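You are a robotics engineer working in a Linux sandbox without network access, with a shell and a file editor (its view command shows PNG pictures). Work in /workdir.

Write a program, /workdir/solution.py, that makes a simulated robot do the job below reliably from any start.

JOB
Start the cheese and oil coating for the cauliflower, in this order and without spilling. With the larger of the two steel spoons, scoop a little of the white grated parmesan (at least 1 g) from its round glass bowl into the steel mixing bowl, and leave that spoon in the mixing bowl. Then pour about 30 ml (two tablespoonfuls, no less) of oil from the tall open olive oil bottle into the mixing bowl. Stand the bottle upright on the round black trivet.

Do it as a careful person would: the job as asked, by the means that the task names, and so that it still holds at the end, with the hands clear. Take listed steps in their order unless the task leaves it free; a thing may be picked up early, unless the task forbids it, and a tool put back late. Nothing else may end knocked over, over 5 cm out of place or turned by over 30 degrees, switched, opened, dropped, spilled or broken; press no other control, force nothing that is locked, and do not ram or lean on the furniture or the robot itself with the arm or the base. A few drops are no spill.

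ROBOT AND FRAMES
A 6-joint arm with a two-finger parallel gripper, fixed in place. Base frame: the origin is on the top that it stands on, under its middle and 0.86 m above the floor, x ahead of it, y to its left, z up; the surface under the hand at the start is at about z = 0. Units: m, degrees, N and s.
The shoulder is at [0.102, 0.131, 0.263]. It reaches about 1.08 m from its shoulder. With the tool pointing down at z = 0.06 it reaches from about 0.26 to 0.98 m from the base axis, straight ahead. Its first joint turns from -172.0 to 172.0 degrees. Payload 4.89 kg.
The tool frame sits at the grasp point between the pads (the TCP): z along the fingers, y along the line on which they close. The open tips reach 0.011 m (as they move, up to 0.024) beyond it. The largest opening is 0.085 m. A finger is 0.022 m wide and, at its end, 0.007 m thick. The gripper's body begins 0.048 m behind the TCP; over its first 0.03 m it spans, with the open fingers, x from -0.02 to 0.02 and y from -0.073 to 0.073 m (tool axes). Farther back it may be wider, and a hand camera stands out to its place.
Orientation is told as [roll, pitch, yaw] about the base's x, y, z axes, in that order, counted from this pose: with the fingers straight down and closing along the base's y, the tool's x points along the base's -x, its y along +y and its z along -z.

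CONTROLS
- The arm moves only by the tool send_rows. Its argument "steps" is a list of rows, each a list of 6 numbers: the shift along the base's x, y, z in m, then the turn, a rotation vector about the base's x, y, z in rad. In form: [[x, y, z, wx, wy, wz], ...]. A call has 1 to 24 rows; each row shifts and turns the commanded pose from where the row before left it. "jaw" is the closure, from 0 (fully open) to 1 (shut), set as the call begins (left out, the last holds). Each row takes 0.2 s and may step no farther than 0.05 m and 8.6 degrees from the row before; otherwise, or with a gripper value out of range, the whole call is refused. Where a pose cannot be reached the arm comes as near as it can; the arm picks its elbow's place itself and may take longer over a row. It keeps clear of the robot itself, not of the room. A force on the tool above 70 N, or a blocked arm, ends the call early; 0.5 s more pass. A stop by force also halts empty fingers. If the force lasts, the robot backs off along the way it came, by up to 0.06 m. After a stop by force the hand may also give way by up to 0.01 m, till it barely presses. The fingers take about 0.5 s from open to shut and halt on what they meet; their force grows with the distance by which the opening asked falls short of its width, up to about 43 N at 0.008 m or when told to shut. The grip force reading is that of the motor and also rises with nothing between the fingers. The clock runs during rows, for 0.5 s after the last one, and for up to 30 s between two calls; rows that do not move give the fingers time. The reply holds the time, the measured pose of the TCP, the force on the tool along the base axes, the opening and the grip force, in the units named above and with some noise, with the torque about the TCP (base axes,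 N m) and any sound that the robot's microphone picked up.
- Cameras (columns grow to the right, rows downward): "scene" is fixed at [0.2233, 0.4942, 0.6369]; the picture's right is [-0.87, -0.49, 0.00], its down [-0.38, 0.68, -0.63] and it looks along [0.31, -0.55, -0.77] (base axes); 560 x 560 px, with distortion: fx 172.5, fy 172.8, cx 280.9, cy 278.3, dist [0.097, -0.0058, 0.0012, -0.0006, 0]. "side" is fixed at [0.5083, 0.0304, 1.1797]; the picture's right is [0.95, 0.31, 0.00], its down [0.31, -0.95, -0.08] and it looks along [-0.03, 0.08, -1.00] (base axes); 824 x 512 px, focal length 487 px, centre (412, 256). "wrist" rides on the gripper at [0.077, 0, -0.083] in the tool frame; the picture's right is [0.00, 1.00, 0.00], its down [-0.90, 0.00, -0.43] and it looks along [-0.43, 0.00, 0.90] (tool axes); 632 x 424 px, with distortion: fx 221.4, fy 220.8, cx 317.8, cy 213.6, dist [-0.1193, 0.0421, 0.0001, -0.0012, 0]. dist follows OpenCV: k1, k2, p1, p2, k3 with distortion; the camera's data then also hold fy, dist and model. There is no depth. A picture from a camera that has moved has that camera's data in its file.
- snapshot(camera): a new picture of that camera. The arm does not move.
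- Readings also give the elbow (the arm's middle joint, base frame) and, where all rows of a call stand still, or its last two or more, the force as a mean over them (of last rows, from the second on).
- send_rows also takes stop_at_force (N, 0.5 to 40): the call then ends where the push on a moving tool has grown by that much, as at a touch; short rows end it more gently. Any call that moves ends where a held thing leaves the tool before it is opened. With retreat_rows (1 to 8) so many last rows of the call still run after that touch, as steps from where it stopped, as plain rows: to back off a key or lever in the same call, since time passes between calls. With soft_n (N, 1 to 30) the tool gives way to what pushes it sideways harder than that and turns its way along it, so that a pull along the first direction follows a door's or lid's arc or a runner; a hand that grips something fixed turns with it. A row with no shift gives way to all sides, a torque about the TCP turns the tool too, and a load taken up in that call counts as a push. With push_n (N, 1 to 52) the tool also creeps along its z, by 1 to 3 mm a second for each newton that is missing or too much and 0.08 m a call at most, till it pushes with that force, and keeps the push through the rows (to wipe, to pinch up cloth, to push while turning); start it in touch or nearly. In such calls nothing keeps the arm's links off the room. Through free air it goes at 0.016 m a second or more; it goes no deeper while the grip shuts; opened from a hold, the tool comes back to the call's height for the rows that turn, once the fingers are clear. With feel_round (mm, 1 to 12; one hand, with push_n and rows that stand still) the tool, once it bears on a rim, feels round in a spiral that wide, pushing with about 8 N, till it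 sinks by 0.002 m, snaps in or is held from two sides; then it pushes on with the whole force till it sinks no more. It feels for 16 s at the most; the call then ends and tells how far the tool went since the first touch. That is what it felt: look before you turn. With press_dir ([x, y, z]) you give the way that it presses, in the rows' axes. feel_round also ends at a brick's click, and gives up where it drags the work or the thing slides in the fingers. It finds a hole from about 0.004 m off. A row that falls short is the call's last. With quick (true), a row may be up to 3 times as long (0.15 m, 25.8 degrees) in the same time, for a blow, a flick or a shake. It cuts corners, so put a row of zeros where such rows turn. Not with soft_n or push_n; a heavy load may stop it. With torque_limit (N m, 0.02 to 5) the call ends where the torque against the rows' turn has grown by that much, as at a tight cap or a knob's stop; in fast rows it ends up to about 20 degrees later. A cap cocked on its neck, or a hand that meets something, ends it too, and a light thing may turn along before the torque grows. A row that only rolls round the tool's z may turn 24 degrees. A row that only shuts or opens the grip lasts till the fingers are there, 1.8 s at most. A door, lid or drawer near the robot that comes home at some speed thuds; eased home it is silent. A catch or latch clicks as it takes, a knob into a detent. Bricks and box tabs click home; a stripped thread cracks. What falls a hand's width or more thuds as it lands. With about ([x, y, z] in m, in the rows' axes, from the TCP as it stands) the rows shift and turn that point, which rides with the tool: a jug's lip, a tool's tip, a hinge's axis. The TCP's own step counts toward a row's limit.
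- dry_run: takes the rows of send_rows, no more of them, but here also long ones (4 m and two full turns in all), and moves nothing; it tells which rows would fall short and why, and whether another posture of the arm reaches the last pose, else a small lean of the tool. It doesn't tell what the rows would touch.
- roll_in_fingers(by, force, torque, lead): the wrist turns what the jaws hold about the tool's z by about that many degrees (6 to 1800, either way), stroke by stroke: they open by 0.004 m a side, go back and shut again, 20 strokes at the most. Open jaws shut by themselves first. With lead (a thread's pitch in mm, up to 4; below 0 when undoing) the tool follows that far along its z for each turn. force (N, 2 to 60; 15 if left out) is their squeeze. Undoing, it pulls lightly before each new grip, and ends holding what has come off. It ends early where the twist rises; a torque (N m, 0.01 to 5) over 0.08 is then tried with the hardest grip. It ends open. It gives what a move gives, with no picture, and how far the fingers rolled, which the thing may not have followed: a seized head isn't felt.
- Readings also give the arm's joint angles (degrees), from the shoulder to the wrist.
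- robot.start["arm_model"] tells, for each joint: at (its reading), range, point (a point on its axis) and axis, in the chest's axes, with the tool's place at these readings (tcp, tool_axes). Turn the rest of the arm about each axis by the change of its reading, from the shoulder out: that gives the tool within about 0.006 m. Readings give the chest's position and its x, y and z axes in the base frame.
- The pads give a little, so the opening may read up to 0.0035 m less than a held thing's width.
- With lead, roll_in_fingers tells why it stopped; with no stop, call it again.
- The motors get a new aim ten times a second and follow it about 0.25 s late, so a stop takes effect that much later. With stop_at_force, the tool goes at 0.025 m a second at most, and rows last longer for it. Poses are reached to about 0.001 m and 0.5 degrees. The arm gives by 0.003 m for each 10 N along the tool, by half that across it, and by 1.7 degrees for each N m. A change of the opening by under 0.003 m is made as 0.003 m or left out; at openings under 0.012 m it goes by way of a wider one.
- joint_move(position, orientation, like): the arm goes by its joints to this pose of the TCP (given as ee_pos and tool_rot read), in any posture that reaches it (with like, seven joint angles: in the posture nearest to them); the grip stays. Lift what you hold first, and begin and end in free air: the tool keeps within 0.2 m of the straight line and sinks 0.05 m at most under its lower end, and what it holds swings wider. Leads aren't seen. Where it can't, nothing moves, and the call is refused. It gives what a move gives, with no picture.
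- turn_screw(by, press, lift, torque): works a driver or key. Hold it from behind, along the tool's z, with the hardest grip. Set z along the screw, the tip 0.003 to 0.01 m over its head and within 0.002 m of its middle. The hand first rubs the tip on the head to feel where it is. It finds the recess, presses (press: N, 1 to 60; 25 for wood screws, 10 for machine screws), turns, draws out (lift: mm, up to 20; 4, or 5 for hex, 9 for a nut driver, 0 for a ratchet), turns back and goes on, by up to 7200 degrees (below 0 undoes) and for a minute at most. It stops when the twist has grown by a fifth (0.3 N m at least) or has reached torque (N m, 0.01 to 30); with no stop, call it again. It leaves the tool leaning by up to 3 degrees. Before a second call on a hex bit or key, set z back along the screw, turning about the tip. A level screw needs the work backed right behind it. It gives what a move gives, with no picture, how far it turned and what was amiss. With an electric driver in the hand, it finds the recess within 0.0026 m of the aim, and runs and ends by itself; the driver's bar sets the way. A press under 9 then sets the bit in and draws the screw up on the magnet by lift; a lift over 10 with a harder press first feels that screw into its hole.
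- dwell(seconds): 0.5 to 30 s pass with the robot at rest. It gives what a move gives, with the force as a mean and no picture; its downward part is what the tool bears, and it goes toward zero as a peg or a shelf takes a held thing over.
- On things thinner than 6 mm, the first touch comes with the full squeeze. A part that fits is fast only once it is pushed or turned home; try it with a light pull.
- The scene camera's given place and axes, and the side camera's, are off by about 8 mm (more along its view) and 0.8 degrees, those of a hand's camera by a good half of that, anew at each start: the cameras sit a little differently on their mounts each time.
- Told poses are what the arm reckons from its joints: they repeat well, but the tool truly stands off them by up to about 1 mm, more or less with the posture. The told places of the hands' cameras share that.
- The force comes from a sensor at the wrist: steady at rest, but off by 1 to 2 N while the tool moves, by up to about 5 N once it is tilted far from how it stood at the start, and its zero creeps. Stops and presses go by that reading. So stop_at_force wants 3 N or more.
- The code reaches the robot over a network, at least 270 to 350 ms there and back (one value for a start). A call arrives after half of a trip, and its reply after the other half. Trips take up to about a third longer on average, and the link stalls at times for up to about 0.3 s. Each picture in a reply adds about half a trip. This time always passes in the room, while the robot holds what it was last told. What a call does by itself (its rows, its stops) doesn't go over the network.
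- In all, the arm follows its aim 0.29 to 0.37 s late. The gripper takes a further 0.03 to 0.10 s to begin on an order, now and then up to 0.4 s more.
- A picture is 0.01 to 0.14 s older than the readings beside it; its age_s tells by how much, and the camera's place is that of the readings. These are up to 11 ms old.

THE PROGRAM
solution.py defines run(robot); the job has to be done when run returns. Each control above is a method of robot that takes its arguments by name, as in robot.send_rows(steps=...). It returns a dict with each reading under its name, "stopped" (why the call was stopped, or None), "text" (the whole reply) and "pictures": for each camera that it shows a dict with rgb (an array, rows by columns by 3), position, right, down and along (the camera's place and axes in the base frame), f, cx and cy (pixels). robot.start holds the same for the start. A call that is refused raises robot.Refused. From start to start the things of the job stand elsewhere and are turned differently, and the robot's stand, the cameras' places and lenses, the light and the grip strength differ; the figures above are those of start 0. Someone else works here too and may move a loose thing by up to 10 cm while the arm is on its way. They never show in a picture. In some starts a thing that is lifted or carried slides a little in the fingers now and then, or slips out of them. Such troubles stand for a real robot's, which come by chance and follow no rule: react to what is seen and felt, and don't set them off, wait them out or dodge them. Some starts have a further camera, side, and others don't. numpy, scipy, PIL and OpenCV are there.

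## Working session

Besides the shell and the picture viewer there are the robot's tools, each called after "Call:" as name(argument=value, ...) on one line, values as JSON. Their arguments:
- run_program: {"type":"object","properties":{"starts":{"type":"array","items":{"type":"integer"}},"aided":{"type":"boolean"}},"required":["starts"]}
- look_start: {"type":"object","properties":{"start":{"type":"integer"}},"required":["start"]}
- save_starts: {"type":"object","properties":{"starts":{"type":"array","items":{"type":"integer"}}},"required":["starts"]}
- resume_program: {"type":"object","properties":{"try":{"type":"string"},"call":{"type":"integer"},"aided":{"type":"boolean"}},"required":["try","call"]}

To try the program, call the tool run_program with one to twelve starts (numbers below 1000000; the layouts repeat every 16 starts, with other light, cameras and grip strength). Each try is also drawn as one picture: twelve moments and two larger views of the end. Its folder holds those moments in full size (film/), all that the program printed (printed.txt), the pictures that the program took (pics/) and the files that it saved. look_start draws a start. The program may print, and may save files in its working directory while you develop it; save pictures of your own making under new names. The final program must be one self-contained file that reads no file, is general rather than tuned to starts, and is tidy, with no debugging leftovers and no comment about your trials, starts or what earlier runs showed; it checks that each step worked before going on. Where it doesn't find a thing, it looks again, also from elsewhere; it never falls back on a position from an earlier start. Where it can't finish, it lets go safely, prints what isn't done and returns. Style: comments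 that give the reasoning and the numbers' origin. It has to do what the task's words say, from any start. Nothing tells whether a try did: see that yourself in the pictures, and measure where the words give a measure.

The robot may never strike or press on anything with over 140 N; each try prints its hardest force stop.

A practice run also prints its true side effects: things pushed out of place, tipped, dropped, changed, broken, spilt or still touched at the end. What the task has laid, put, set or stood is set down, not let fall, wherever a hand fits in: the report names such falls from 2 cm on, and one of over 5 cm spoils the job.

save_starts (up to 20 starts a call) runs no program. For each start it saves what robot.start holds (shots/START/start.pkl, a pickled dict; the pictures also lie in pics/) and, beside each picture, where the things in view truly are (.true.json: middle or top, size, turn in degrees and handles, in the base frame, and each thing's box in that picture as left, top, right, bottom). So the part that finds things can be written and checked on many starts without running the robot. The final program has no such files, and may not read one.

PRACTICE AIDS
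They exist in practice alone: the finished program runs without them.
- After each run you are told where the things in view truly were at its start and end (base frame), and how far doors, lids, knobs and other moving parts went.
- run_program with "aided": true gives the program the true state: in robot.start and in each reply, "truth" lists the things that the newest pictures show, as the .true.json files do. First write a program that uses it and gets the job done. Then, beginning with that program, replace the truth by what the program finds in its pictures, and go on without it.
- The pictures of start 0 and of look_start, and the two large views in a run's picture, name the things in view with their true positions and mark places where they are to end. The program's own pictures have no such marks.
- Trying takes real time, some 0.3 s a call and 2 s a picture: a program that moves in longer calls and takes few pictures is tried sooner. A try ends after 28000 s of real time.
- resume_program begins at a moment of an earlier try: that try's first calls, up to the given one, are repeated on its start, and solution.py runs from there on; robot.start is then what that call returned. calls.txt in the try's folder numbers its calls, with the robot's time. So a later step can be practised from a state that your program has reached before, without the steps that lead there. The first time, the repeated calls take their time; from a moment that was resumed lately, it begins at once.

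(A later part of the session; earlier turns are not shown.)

```bash
cd /workdir/dev; wc -l p1_arm.py p2_vis.py p3_job.py wrap.py mock.py /tmp/e.py
```

```text
   270 p1_arm.py
   661 p2_vis.py
   722 p3_job.py
    84 wrap.py
    89 mock.py
   457 /tmp/e.py
  2283 total
```

```bash
cd /workdir/dev; cat p1_arm.py
```

```text
from contextlib import suppress
from copy import copy
from itertools import combinations, product

import cv2
import numpy as np
from scipy.ndimage import gaussian_filter1d, maximum_filter1d
from scipy.optimize import least_squares
from scipy.spatial.transform import Rotation


class Trouble(Exception):
    """A step did not work out; the message says what was seen or felt."""


class Mishap(Trouble):
    """A thing slipped or is not where it was: worth another look and another attempt."""


class NoRoom(Trouble):
    """A move was not begun, because the arm has no clear way for it."""


# ---------------------------------------------------------------- geometry

X, Y, UP = np.eye(3)
TOOL_AT_ZERO = np.diag([-1.0, 1.0, -1.0])     # the tool's axes where tool_rot reads 0, 0, 0


def sin(degrees):
    return np.sin(np.radians(degrees))


def cos(degrees):
    return np.cos(np.radians(degrees))


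def wrap(degrees, period=360.0):
    return (degrees + period / 2) % period - period / 2


def heading(azimuth):
    return np.stack([cos(azimuth), sin(azimuth), np.zeros(np.shape(azimuth))], -1)


def azimuth_of(vector):
    return np.degrees(np.arctan2(vector[1], vector[0]))


def flat(point):
    return np.array([point[0], point[1], 0.0])


def tilt_of(T):
    return np.degrees(np.arccos(np.clip(T[2, 2], -1, 1)))


def turn(axis, degrees):
    return Rotation.from_rotvec(np.radians(degrees) * np.asarray(axis, float)).as_matrix()


def pose(position, axes):
    T = np.eye(4)
    T[:3, :3], T[:3, 3] = axes, position
    return T


def shifted(T, by):
    return pose(T[:3, 3] + by, T[:3, :3])


def apply(T, points):
    return points @ T[:3, :3].T + T[:3, 3]


def step_between(A, B):
    """Shift (m) and rotation vector (rad) that lead from pose A to pose B, in base axes."""
    return B[:3, 3] - A[:3, 3], Rotation.from_matrix(B[:3, :3] @ A[:3, :3].T).as_rotvec()


def apart(A, B):
    """Distance (m) and angle (degrees) between two poses."""
    shift, spin = step_between(A, B)
    return np.linalg.norm(shift), np.degrees(np.linalg.norm(spin))


def blend(A, B, share):
    shift, spin = step_between(A, B)
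    return pose(A[:3, 3] + share * shift, Rotation.from_rotvec(share * spin).as_matrix() @ A[:3, :3])


def line(A, B, count=6):
    return [blend(A, B, share) for share in np.linspace(0, 1, count)]


def fingers_down(azimuth, lean=0.0):
    """Tool axes with the fingers leaning toward the azimuth and the camera on the far side from it."""
    return turn(UP, azimuth) @ turn(Y, -lean) @ TOOL_AT_ZERO


def fingers_level(azimuth, dip=0.0):
    """Tool axes with the fingers along the azimuth and dipped, closing sideways, the camera on top."""
    return turn(UP, azimuth) @ turn(Y, dip) @ np.column_stack([UP, -Y, X])


# ---------------------------------------------------------------- the arm

# Link lengths and joint ranges as arm_model gives them (its third joint is a dummy).
SHOULDER = np.array([0.06, 0.0, 0.263])
UPPER_ARM, FOREARM, WRIST_SIDE, WRIST_DROP, HAND = 0.425, 0.392, 0.134, 0.100, 0.242
JOINT_RANGE = np.array([[-170, 170], [-95, 112], [2, 164], [-66, 273], [-170, 170], [-175, 175]])
# The wrist has two postures. With level fingers the usual one hangs the forearm's end 0.1 m
# under the tool, in the table; the flipped one carries it 0.1 m above.
USUAL, FLIPPED = 1, -1
CAMERA = np.array([0.077, 0.0, -0.083])       # tool frame, from the robot's description
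CAMERA_LEAN = 25.5                            # degrees from the tool's z toward the fingers
FULL_OPENING = 0.085
EMPTY = 0.003                                 # the spoon's neck, 4 mm wide, is the thinnest that is held
TIP_REACH = 0.024                             # nearly shut finger tips beyond the TCP
CLUTTER = 0.05                                # dishes and utensils on the table are lower than this


def joints_for(T, posture):
    """The six joint angles for a tool pose, or None where it is out of reach or near a limit."""
    z = T[:3, 2]
    wrist = T[:3, 3] - HAND * z - SHOULDER
    radius = np.hypot(wrist[0], wrist[1])
    if radius < WRIST_SIDE + 0.05:
        return None
    base = azimuth_of(wrist) - np.degrees(np.arcsin(WRIST_SIDE / radius))
    ahead, left = heading(base), heading(base + 90)
    bend = posture * np.degrees(np.arccos(np.clip(z @ left, -1, 1)))
    if not 20 < abs(bend) < 160:              # a stretched wrist is singular
        return None
    swing = np.degrees(np.arctan2(-posture * z[2], posture * z @ ahead))
    drop = sin(swing) * ahead + cos(swing) * UP
    end = wrist - WRIST_SIDE * left - WRIST_DROP * drop
    stretch = (end @ end - UPPER_ARM ** 2 - FOREARM ** 2) / (2 * UPPER_ARM * FOREARM)
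    if abs(stretch) > cos(12):                # so is a stretched elbow
        return None
    elbow = np.degrees(np.arccos(stretch))
    lift = np.degrees(np.arctan2(end @ ahead, end[2])
                      - np.arctan2(FOREARM * sin(elbow), UPPER_ARM + FOREARM * cos(elbow)))
    middle = JOINT_RANGE[3].mean()
    q = np.array([wrap(base), lift, elbow, middle + wrap(lift + elbow + 90 - swing - middle), bend,
                  np.degrees(np.arctan2(T[:3, 0] @ np.cross(drop, z), -T[:3, 0] @ drop))])
    return q if np.all(q > JOINT_RANGE[:, 0] + 4) and np.all(q < JOINT_RANGE[:, 1] - 4) else None


def links(q):
    """The tool's pose for six joint angles, and balls (x, y, z, radius) that wrap forearm and wrist."""
    ahead, left = heading(q[0]), heading(q[0] + 90)
    elbow = SHOULDER + UPPER_ARM * (sin(q[1]) * ahead + cos(q[1]) * UP)
    end = elbow + FOREARM * (sin(q[1] + q[2]) * ahead + cos(q[1] + q[2]) * UP)
    swing = q[1] + q[2] - q[3] + 90
    drop = sin(swing) * ahead + cos(swing) * UP
    z = sin(q[4]) * (cos(swing) * ahead - sin(swing) * UP) + cos(q[4]) * left
    x = -cos(q[5]) * drop + sin(q[5]) * np.cross(drop, z)
    knee = end + WRIST_SIDE * left
    wrist = knee + WRIST_DROP * drop
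    # The housings are 0.08 m thick and their caps stand 0.06 m beyond the axes' crossings.
    centres = [end + share * (elbow - end) for share in (0.15, 0.3, 0.5)]
    centres += [end - 0.025 * left, end + 0.06 * left, knee - 0.025 * drop, knee + 0.04 * drop]
    centres += [wrist + along * z for along in (-0.025, 0.03, 0.08, 0.125)]
    return (pose(wrist + HAND * z, np.column_stack([x, np.cross(z, x), z])),
            np.column_stack([centres, np.full(len(centres), 0.05)]))


def swing(A, B, posture):
    """The tool's path when all joints turn evenly; it cannot wind up a joint or cross the base."""
    start, goal = joints_for(A, posture), joints_for(B, posture)
    if start is None or goal is None:
        return [A, B]
    count = 2 + int(np.abs(goal - start).max() / 5)
    return [A] + [links(q)[0] for q in np.linspace(start, goal, count)[1:-1]] + [B]


def hand_balls(opening):
    """Balls in the tool frame that wrap palm, knuckles, pads and camera."""
    wide = 0.030 + 0.3 * opening              # the knuckles reach 0.073 m when fully open
    fingers = [[0, side * y, z, radius] for side in (-1, 1) for y, z, radius in ((wide, -0.04, 0.022), (opening / 2, 0.005, 0.02))]
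    return np.array(fingers + [[0, 0, -0.082, 0.042], [*CAMERA, 0.026], [0.045, 0, -0.105, 0.025]])


def clearance(balls, posts, floor=CLUTTER):
    """Least gap between balls and the floor height or upright cylinders (x, y, radius, height)."""
    gap = np.min(balls[:, 2] - balls[:, 3]) - floor
    for x, y, radius, height in posts:
        aside = np.maximum(np.hypot(balls[:, 0] - x, balls[:, 1] - y) - radius, 0)
        gap = min(gap, np.min(np.hypot(aside, np.maximum(balls[:, 2] - height, 0)) - balls[:, 3]))
    return gap


def carried(T, balls):
    return np.column_stack([apply(T, balls[:, :3]), balls[:, 3]])


class Arm:
    """Keeps the commanded pose and turns paths of tool poses into calls of send_rows."""

    def __init__(self, robot):
        self.robot, self.holding = robot, False
        self.note(robot.start)
        self.aim = self.tool.copy()

    def note(self, reply):
        self.reply = reply
        axes = Rotation.from_euler('xyz', reply['tool_rot'], degrees=True).as_matrix() @ TOOL_AT_ZERO
        self.tool = pose(reply['ee_pos'], axes)
        self.joints = np.delete(reply['joint angles'], 2)
        self.posture = USUAL if self.joints[4] > 0 else FLIPPED
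        self.gap = reply['finger_gap']
        return reply

    def rows(self, poses):
        return [np.concatenate(step_between(A, B)).tolist() for A, B in zip([self.aim] + poses, poses)]

    def reaches(self, path):
        """Whether the path keeps clear of the robot's own mast and shoulder, by a dry run of up to 24 rows."""
        picks = np.unique(np.linspace(0, len(path) - 1, 24).round().astype(int))
        return 'would fall short' not in self.robot.dry_run(steps=self.rows([path[i] for i in picks]))

    def send(self, poses, **options):
        """One call with a row for each pose. Tells whether it ran through and the tool arrived."""
        stopped = self.note(self.robot.send_rows(steps=self.rows(poses), **options))['stopped']
        distance, angle = apart(self.tool, poses[-1])
        arrived = not stopped and distance < 0.008 and angle < 3
        self.aim = (poses[-1] if arrived else self.tool).copy()
        if self.holding and (self.gap < EMPTY or 'left the tool' in (stopped or '')):
            raise Mishap('the held thing slipped out of the fingers')
        return arrived

    def follow(self, path, speed=0.2, spin=38.0, **options):
        """Pass through the poses at up to speed (m/s) and spin (degrees/s).

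        The arm rests between calls, so each call eases in and out by itself.
        """
        path = [self.aim] + list(path)
        spans = np.array([apart(A, B) for A, B in zip(path, path[1:])]) / [speed, spin]
        clock = np.concatenate([[0], np.cumsum(spans.max(1) + 1e-6)])
        calls = int(np.ceil(clock[-1] / 4.2))             # 24 rows of 0.2 s, less the easing
        for call in range(calls):
            count = int(np.ceil(clock[-1] / calls / 0.2)) + 2
            pace = np.minimum(np.minimum(np.arange(count), np.arange(count)[::-1]) + 1, 3)
            times = (call + np.cumsum(pace) / pace.sum()) * clock[-1] / calls
            places = np.interp(times, clock, np.arange(len(path)))
            starts = np.minimum(places.astype(int), len(path) - 2)
            if not self.send([blend(path[i], path[i + 1], at - i) for i, at in zip(starts, places)], **options):
                return False
        return True

    def go(self, path, speed=0.2, spin=38.0, **options):
        if not self.follow(path, speed, spin, **options):
            raise Trouble(f"the arm did not arrive ({self.reply['stopped'] or 'it fell short'})")

    def grip(self, opening):
        """Set the fingers; an opening of 0 squeezes with all their force."""
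        self.send([self.aim] * 2, jaw=float(np.clip(1 - opening / FULL_OPENING, 0, 1)))

    def change_posture(self, T, posture):
        angles = np.degrees(Rotation.from_matrix(T[:3, :3] @ TOOL_AT_ZERO.T).as_euler('xyz'))
        self.note(self.robot.joint_move(position=T[:3, 3].tolist(), orientation=angles.tolist(),
                                        like=np.insert(joints_for(T, posture), 2, 0).tolist()))
        arrived = apart(self.tool, T)[0] < 0.008 and self.posture == posture
        self.aim = (T if arrived else self.tool).copy()
        if not arrived:
            raise Trouble('the wrist did not turn over')

    def rest(self, seconds):
        self.send([self.aim] * round(seconds / 0.2))
```

```bash
cd /workdir/dev; sed -n 1,340p p2_vis.py
```

```text
# ---------------------------------------------------------------- pictures

def blur(image, sigma):
    return cv2.GaussianBlur(image, (0, 0), sigma)


def box(xs, ys, zs):
    return np.array([[x, y, z] for x in xs for y in ys for z in zs], float)


def hand_parts(opening):
    """Convex parts of the hand that show in its camera, as corner points in the tool frame."""
    parts = [box((-0.02, 0.033), (-0.036, 0.036), (-0.07, -0.058))]
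    for side in (-1, 1):
        pad = side * (opening / 2 + np.array([-0.001, 0.009]))
        parts.append(box((-0.012, 0.012), pad, (-0.03, TIP_REACH - 1.7 * opening ** 2)))
        parts.append(np.vstack([box((-0.019, 0.019), pad + side * np.array([-0.002, 0.014]), (-0.03,)),
                                box((-0.019, 0.019), (side * 0.01, side * 0.07), (-0.07,))]))
    return parts


class View:
    """One picture of the hand camera. Its place is the told one, corrected by the shared mount."""

    def __init__(self, picture, mount, tool, blocking, softness=0.7):
        self.rgb = picture['rgb'].astype(np.float32)
        self.grey = np.log(self.rgb.mean(2) + 10)         # in logs, contrast does not depend on the light
        self.white = max(np.percentile(self.rgb.min(2), 99.5), 170)
        axes = np.column_stack([picture['right'], picture['down'], picture['along']])
        self.told = pose(picture['position'], Rotation.from_matrix(axes).as_matrix())
        self.focal = np.array([picture['f'], picture.get('fy', picture['f'])])
        self.middle = np.array([picture['cx'], picture['cy']])
        self.lens = picture.get('dist', np.zeros(5))
        self.mount, self.tool = mount, tool
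        self.slopes = cv2.merge([cv2.Sobel(blur(self.grey, softness), cv2.CV_32F, *order, scale=softness / 5.6)
                                 for order in ((1, 0), (0, 1))])
        self.free = self.free_of([apply(tool, part) for part in blocking])

    @property
    def camera(self):
        return self.told @ self.mount

    def pixels(self, points):
        """Column and row of base-frame points, by OpenCV's lens model."""
        camera = self.camera
        seen = (points - camera[:3, 3]) @ camera[:3, :3]
        depth = np.maximum(seen[..., 2], 0.2 * np.abs(seen[..., :2]).max(-1) + 1e-6)   # behind means far outside
        x, y = seen[..., 0] / depth, seen[..., 1] / depth
        r2 = np.minimum(x * x + y * y, 5.0)               # the picture's corners lie at about 3
        k1, k2, p1, p2, k3 = self.lens
        gain = 1 + r2 * (k1 + r2 * (k2 + r2 * k3))
        bent = [x * gain + 2 * p1 * x * y + p2 * (r2 + 2 * x * x), y * gain + p1 * (r2 + 2 * y * y) + 2 * p2 * x * y]
        return (np.stack(bent, -1) * self.focal + self.middle).astype(np.float32)

    def free_of(self, parts):
        """A picture that is 1 where none of these convex parts is in the way."""
        blocked = np.zeros(self.grey.shape, np.uint8)
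        for corners in parts:
            edges = corners[:, None, None] + np.linspace(0, 1, 5)[:, None] * (corners[None] - corners[:, None])[:, :, None]
            cv2.fillConvexPoly(blocked, cv2.convexHull(self.pixels(edges).reshape(-1, 2).astype(np.int32)), 1)
        blocked[[0, -1]] = blocked[:, [0, -1]] = 1
        return 1 - cv2.dilate(blocked, np.ones((7, 7))).astype(np.float32)


def read(image, pixels):
    """The image's values at an array of pixel places; 0 outside."""
    rows = pixels.reshape(-1, pixels.shape[-2], 2)
    parts = [cv2.remap(image, rows[at:at + 30000], None, cv2.INTER_LINEAR) for at in range(0, len(rows), 30000)]
    return np.concatenate(parts).reshape(pixels.shape[:-1] + image.shape[2:])


def level_grid(centre, half, step):
    """Points of a level square round the centre; columns run along x and rows along y."""
    ticks = np.arange(-round(half / step), round(half / step) + 1) * step
    return centre + ticks[None, :, None] * X + ticks[:, None, None] * Y


def table_ties(views, centre):
    """Patches of the table's grain that two views share, as (view, view, ray, ray) in camera axes."""
    step, patch, slack = 0.0015, 16, 10                   # 5 cm patches may be 15 mm apart
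    grid = level_grid(flat(centre), 0.75, step)
    maps = []
    for view in views:
        pixels, eye = view.pixels(grid), view.camera[:3, 3]
        grain = read(view.grey, pixels)
        usable = (read(view.free, pixels) > 0.99) & (np.linalg.norm(grid - flat(eye), axis=2) < 1.3 * eye[2])
        maps.append((np.tanh((blur(grain, 1.2) - blur(grain, 6)) / 0.05),
                     cv2.erode(usable.astype(np.uint8), np.ones((49, 49)), borderValue=0)))
    ties, wide = [], patch + slack
    for i, j in combinations(range(len(views)), 2):
        (first, usable), (second, usable_too) = maps[i], maps[j]
        for row, column in 24 * np.argwhere((usable & usable_too)[::24, ::24]):
            if min(row, column) < wide or max(row, column) >= len(grid) - wide:
                continue
            match = cv2.matchTemplate(second[row - wide:row + wide + 1, column - wide:column + wide + 1],
                                      first[row - patch:row + patch + 1, column - patch:column + patch + 1],
                                      cv2.TM_CCOEFF_NORMED)
            _, best, _, (u, v) = cv2.minMaxLoc(match)
            if best < 0.5 or not (0 < u < 2 * slack and 0 < v < 2 * slack):
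                continue
            m = match[v - 1:v + 2, u - 1:u + 2]
            twist = (m[0, 0] + m[2, 2] - m[0, 2] - m[2, 0]) / 4
            curve = np.array([[m[1, 0] + m[1, 2] - 2 * best, twist], [twist, m[0, 1] + m[2, 1] - 2 * best]])
            if np.linalg.eigvalsh(curve)[1] > -0.02:      # a mere line fixes one direction only
                continue
            offset = [u - slack, v - slack] - np.linalg.solve(curve, [m[1, 2] - m[1, 0], m[2, 1] - m[0, 1]]) / 2
            point = grid[row, column]
            ties.append((i, j, apply(np.linalg.inv(views[i].camera), point),
                         apply(np.linalg.inv(views[j].camera), point + flat(offset * step))))
    return ties


def calibrate(views, mount):
    """Set the mount's error (some 5 mm and half a degree) so that the views agree on the table top.

    Returns the number of patches that then agree within a millimetre.
    """
    told = np.array([view.told for view in views])
    error, agreeing = np.zeros(6), 0
    for _ in range(2):
        ties = table_ties(views, told[:, :3, 3].mean(0))
        if len(ties) < 30:
            break
        first, second, first_ray, second_ray = map(np.array, zip(*ties))

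        def misses(error):
            cameras = told @ pose(error[:3], Rotation.from_rotvec(error[3:]).as_matrix())
            spots = []
            for which, rays in ((first, first_ray), (second, second_ray)):
                eye, ray = cameras[which, :3, 3], np.einsum('nij,nj->ni', cameras[which, :3, :3], rays)
                spots.append(eye[:, :2] - ray[:, :2] * eye[:, 2:] / ray[:, 2:])
            # The last terms keep the error near its stated size where the views leave it open.
            return np.concatenate([1000 * (spots[0] - spots[1]).ravel(), error / 0.01])

        for scale in (3, 1, 0.5):                         # mm; things on the table and the floor are outliers
            error = least_squares(misses, error, loss='cauchy', f_scale=scale, x_scale=0.01).x
        mount[:] = pose(error[:3], Rotation.from_rotvec(error[3:]).as_matrix())
        agreeing = np.sum(np.linalg.norm(misses(error)[:-6].reshape(-1, 2), axis=1) < 1)
    return agreeing


# ---------------------------------------------------------------- the things' shapes

def strokes(points, length):
    """A polyline cut into even strokes of about that length: an array [stroke, end, xyz]."""
    way = np.concatenate([[0], np.cumsum(np.linalg.norm(np.diff(points, axis=0), axis=1))])
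    marks = np.linspace(0, way[-1], max(2, round(way[-1] / length) + 1))
    points = np.column_stack([np.interp(marks, way, column) for column in points.T])
    return np.stack([points[:-1], points[1:]], 1)


def ring(radius, height):
    return strokes(radius * heading(np.linspace(0, 360, 91)) + height * UP, radius / 10)


# All sizes are measured in close pictures of the things. Each thing's origin is on the table under its middle.
BOWL_RADIUS, BOWL_HEIGHT = 0.080, 0.078
GLASS_RADIUS, GLASS_HEIGHT, HEAP_RADIUS, HEAP_HEIGHT = 0.053, 0.044, 0.038, 0.022
TRIVET_RADIUS, TRIVET_HEIGHT = 0.090, 0.018
CAULIFLOWER_RADIUS, CAULIFLOWER_HEIGHT = 0.085, 0.11
RIMS = {'mixing bowl': ring(BOWL_RADIUS, BOWL_HEIGHT),
        'parmesan': np.vstack([ring(GLASS_RADIUS - 0.001, GLASS_HEIGHT), ring(HEAP_RADIUS, HEAP_HEIGHT)]),
        'trivet': ring(TRIVET_RADIUS - 0.001, TRIVET_HEIGHT - 0.002)}

# The large spoon as it lies, handle to tip: place along it, half width, height of the edge.
# The teaspoon is a quarter shorter, so this outline does not fit it.
SPOON_EDGE = np.array([[-95.5, 0, 2], [-94, 3.4, 2], [-91, 5.7, 2], [-85, 6, 2], [-65, 5.7, 3], [-45, 4.9, 6], [-20, 3.6, 11],
                       [0, 2.6, 14], [18, 2.1, 16], [30, 2.9, 16], [33, 4.9, 15], [36, 8.9, 15], [40, 13, 15],
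                       [45, 16.2, 14], [50, 18.1, 14], [56, 19.4, 14], [62, 19.8, 14], [68, 19.5, 14], [74, 18.3, 14],
                       [80, 16.2, 14], [85, 13.4, 14], [90, 9.4, 14], [93, 6.2, 14], [94.5, 3.4, 14], [94.7, 0, 14]]) / 1000
SPOON = strokes(np.vstack([SPOON_EDGE, SPOON_EDGE[-2::-1] * [1, -1, 1]]), 0.004)
SPOON_HANDLE, SPOON_BOWL = SPOON[SPOON[:, 0, 0] < 0.03], SPOON[SPOON[:, 0, 0] >= 0.03]
SPOON_FRONT = strokes(np.vstack([SPOON_EDGE[8:], SPOON_EDGE[-2:7:-1] * [1, -1, 1]]), 0.002)    # what shows of it when held
SPOON_TIP = SPOON_EDGE[-1]
ROCKED = 15                                   # degrees: it also comes to rest rolled this far to either side
# How it rests with its handle on a bowl's rim: the tip's m past the middle and over the table, and the pitch.
LEANING = {'mixing bowl': (0.02, 0.008, 43), 'parmesan': (0.015, 0.018, 22)}
# No edges are expected 13 mm beside the spoon or in line with it; ribs and long edges fail that.
ROUND_SPOON = np.vstack([strokes(SPOON_EDGE[3:-4] * [1, side, 1] + side * 0.013 * Y, 0.008) for side in (-1, 1)]
                        + [strokes(np.array([[0.105, side, 0], [0.135, side, 0]]) * [end, 0.004, 1], 0.008)
                           for side in (-1, 1) for end in (-1, 1)])

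# The bottle, foot to mouth: height, half width across the flats, radius of the corners.
BOTTLE_SHAPE = np.array([[4, 29.7, 11], [186, 29.7, 11], [194, 29.4, 11], [202, 27.6, 11], [212, 21.9, 12],
                         [222, 16.6, 15], [230, 13.4, 13.4], [286, 13.4, 13.4]]) / 1000
BOTTLE_HEIGHT, BOTTLE_WALL, MOUTH_RADIUS, LABEL_TOP = 0.288, 0.0023, 0.0105, 0.167


def on_spoon(along):
    """The point of the spoon's midline at that place."""
    return np.array([along, 0, np.interp(along, SPOON_EDGE[:, 0], SPOON_EDGE[:, 2])])


def spoon_at(centre, azimuth, ahead, height, pitch):
    """The spoon's pose with its tip that far ahead of the centre and that high, pitched tip down."""
    axes = turn(UP, azimuth) @ turn(Y, pitch)
    return pose(flat(centre) + ahead * heading(azimuth) + height * UP - axes @ SPOON_TIP, axes)


def bottle_section(height, normal):
    """The point of the bottle's rounded square at a height where its wall faces that way (radians)."""
    half, corner = (np.interp(height, BOTTLE_SHAPE[:, 0], BOTTLE_SHAPE[:, k]) for k in (1, 2))
    return np.stack(np.broadcast_arrays(*[(half - corner) * np.sign(part) + corner * part
                                          for part in (np.cos(normal), np.sin(normal))], height), -1)


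def bottle_hollow(height, across):
    """How far the bottle's inside reaches to either side of a point in its middle plane."""
    half, corner = (np.interp(height, BOTTLE_SHAPE[:, 0], BOTTLE_SHAPE[:, k]) - BOTTLE_WALL for k in (1, 2))
    into_corner = np.maximum(np.abs(across) - half + corner, 0)
    return (half - corner + np.sqrt(np.maximum(corner ** 2 - into_corner ** 2, 0))) * (np.abs(across) < half)


def bottle_outline(view, poses):
    """The bottle's two side contours as this view sees them, for each pose."""
    heights = np.concatenate([np.arange(4, 180, 11), np.arange(180, 236, 3), np.arange(236, 287, 8)]) / 1000
    eye = np.einsum('nji,nj->ni', poses[:, :3, :3], view.camera[:3, 3] - poses[:, :3, 3])[:, None]
    bearing, distance = np.arctan2(eye[..., 1], eye[..., 0]), np.hypot(eye[..., 0], eye[..., 1])
    sides = []
    for side in (-1, 1):
        normal = bearing + side * np.pi / 2 + 0 * heights
        for _ in range(3):                    # the contour lies where the wall's tangent plane meets the eye
            facing = np.stack([np.cos(normal), np.sin(normal), 0 * normal], -1)
            low, high = ((bottle_section(heights + by, normal) * facing).sum(-1) for by in (-0.003, 0.003))
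            reach = (low + high) / 2 + (high - low) / 0.006 * (eye[..., 2] - heights)
            normal = bearing + side * np.arccos(np.clip(reach / distance, -1, 1))
        contour = bottle_section(heights, normal)
        sides.append(np.stack([contour[:, :-1], contour[:, 1:]], 2))
    return np.einsum('nij,nsej->nsei', poses[:, :3, :3], np.concatenate(sides, 1)) + poses[:, None, None, :3, 3]


# What each thing blocks of the picture when it is held (convex parts), and balls that wrap it.
HIDES = {'spoon': [box((-0.095, 0.035), (-0.007, 0.007), (0, 0.016)), SPOON_BOWL[::3, 0] * [1.05, 1.15, 1.3]],
         'bottle': [bottle_section(np.array(heights)[:, None], np.radians(np.arange(15, 360, 30))).reshape(-1, 3)
                    for heights in ((0.0, 0.19, 0.202, 0.228), (0.228, BOTTLE_HEIGHT))]}
WRAPS = {'spoon': np.array([[*on_spoon(along), 0.012 if along < 0.04 else 0.02]
                            for along in (-0.088, -0.06, -0.035, -0.01, 0.02, 0.05, 0.078)]),
         'bottle': np.array([[0, 0, height, radius] for height, radius in (
             (0.025, 0.04), (0.07, 0.04), (0.11, 0.04), (0.15, 0.04), (0.19, 0.036), (0.225, 0.022), (0.255, 0.017),
             (0.28, 0.017))])}


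# ---------------------------------------------------------------- matching shapes to pictures

FAINT = 0.03                                  # slope of the log brightness per pixel that wood grain reaches


def edge_match(view, outline):
    """For each stroke, how well an edge of the picture runs along it (-1 to 1), and whether it is seen."""
    ends = view.pixels(outline)
    middle, along = ends.mean(-2), ends[..., 1, :] - ends[..., 0, :]
    along /= np.linalg.norm(along, axis=-1, keepdims=True) + 1e-6
    slope = read(view.slopes, middle)
    across = slope[..., 0] * along[..., 1] - slope[..., 1] * along[..., 0]
    lengthwise = (slope * along).sum(-1)
    return (np.abs(across) - np.abs(lengthwise)) / (np.hypot(across, lengthwise) + 2 * FAINT), read(view.free, middle)


def outline_score(views, outline, enough=0.6):
    """Mean edge match of outlines [..., stroke, end, xyz], which may be given as a function of the view.

    It is cut where less than enough of an outline shows, for a mostly hidden one proves little.
    """
    total = seen = 0
    for view in views:
        match, free = edge_match(view, outline(view) if callable(outline) else outline)
        total, seen = total + (match * free).mean(-1), seen + free.mean(-1)
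    return total / np.maximum(seen, enough)


def moves(rows, pivot=(0, 0, 0)):
    """Poses for rows of x, y, z, azimuth, pitch and roll; the turns are about the pivot."""
    T = np.tile(np.eye(4), (len(rows), 1, 1))
    T[:, :3, :3] = Rotation.from_euler('ZYX', rows[:, 3:], degrees=True).as_matrix()
    T[:, :3, 3] = rows[:, :3] + pivot - T[:, :3, :3] @ pivot
    return T


def all_moves(x=0, y=0, z=0, azimuth=0, pitch=0, roll=0, pivot=(0, 0, 0)):
    """The moves for every combination of these values."""
    return moves(np.stack(np.meshgrid(x, y, z, azimuth, pitch, roll), -1).reshape(-1, 6), pivot)


def placed(poses, outline):
    return np.einsum('nij,sej->nsei', poses[:, :3, :3], outline) + poses[:, None, None, :3, 3]


def fit(score, start, slack, pivot=(0, 0, 0), rounds=9):
    """The pose near start with the best score, and that score. The score takes many poses at once.

    Slack gives the likely shifts (m) and turns about the pivot (degrees) in the thing's own axes.
    Each round tries a cloud of poses and shrinks it, so that near false peaks are passed over.
    """
    random = np.random.default_rng(0)
    best, spread = np.zeros(6), np.array(slack, float)
    for _ in range(rounds):
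        rows = best + spread * np.vstack([np.zeros(6), random.normal(size=(40 * np.count_nonzero(slack), 6))])
        poses = start @ moves(rows, pivot)
        scores = score(poses)
        best, spread = rows[np.argmax(scores)], 0.68 * spread
    return poses[np.argmax(scores)], scores.max()


def fit_best(score, poses, slack, pivot=(0, 0, 0), rounds=9):
    """The best fit that starts from one of the five most promising poses."""
    return best_of(fit(score, T, slack, pivot, rounds) for T in poses[np.argsort(-score(poses))[:5]])


def ranked(hits):
    """Tuples that end in a score, best first; equal ones keep their order."""
    return sorted(hits, key=lambda hit: -hit[-1])


def best_of(hits):
    return ranked(hits)[0]


def from_above(views, grid, measure):
    """Mean over the views of measure(view, pixels) on a level grid. Near, steep views count most."""
    total = weight = 0
    for view in views:
        pixels, offset = view.pixels(grid), view.camera[:3, 3] - grid
        sharpness = offset[..., 2] / (offset * offset).sum(-1)        # pixels per metre, but for a factor
        steep = np.hypot(offset[..., 0], offset[..., 1]) < 2 * offset[..., 2]
        share = read(view.free, pixels) * steep * sharpness ** 2
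        total, weight = total + share * measure(view, pixels), weight + share
    return total / np.maximum(weight, 1e-6)


def edge_direction(view, pixels):
    """Edges as complex numbers with twice their angle, so that dark-to-light equals light-to-dark."""
    down, right = np.gradient(blur(read(view.grey, pixels), 0.8))
    slope = right + 1j * down
    return slope ** 2 / (np.abs(slope) ** 2 + FAINT ** 2)


def whiteness(view, pixels):
    """1 for white food, 0 for what is less than half as bright in its weakest colour."""
```

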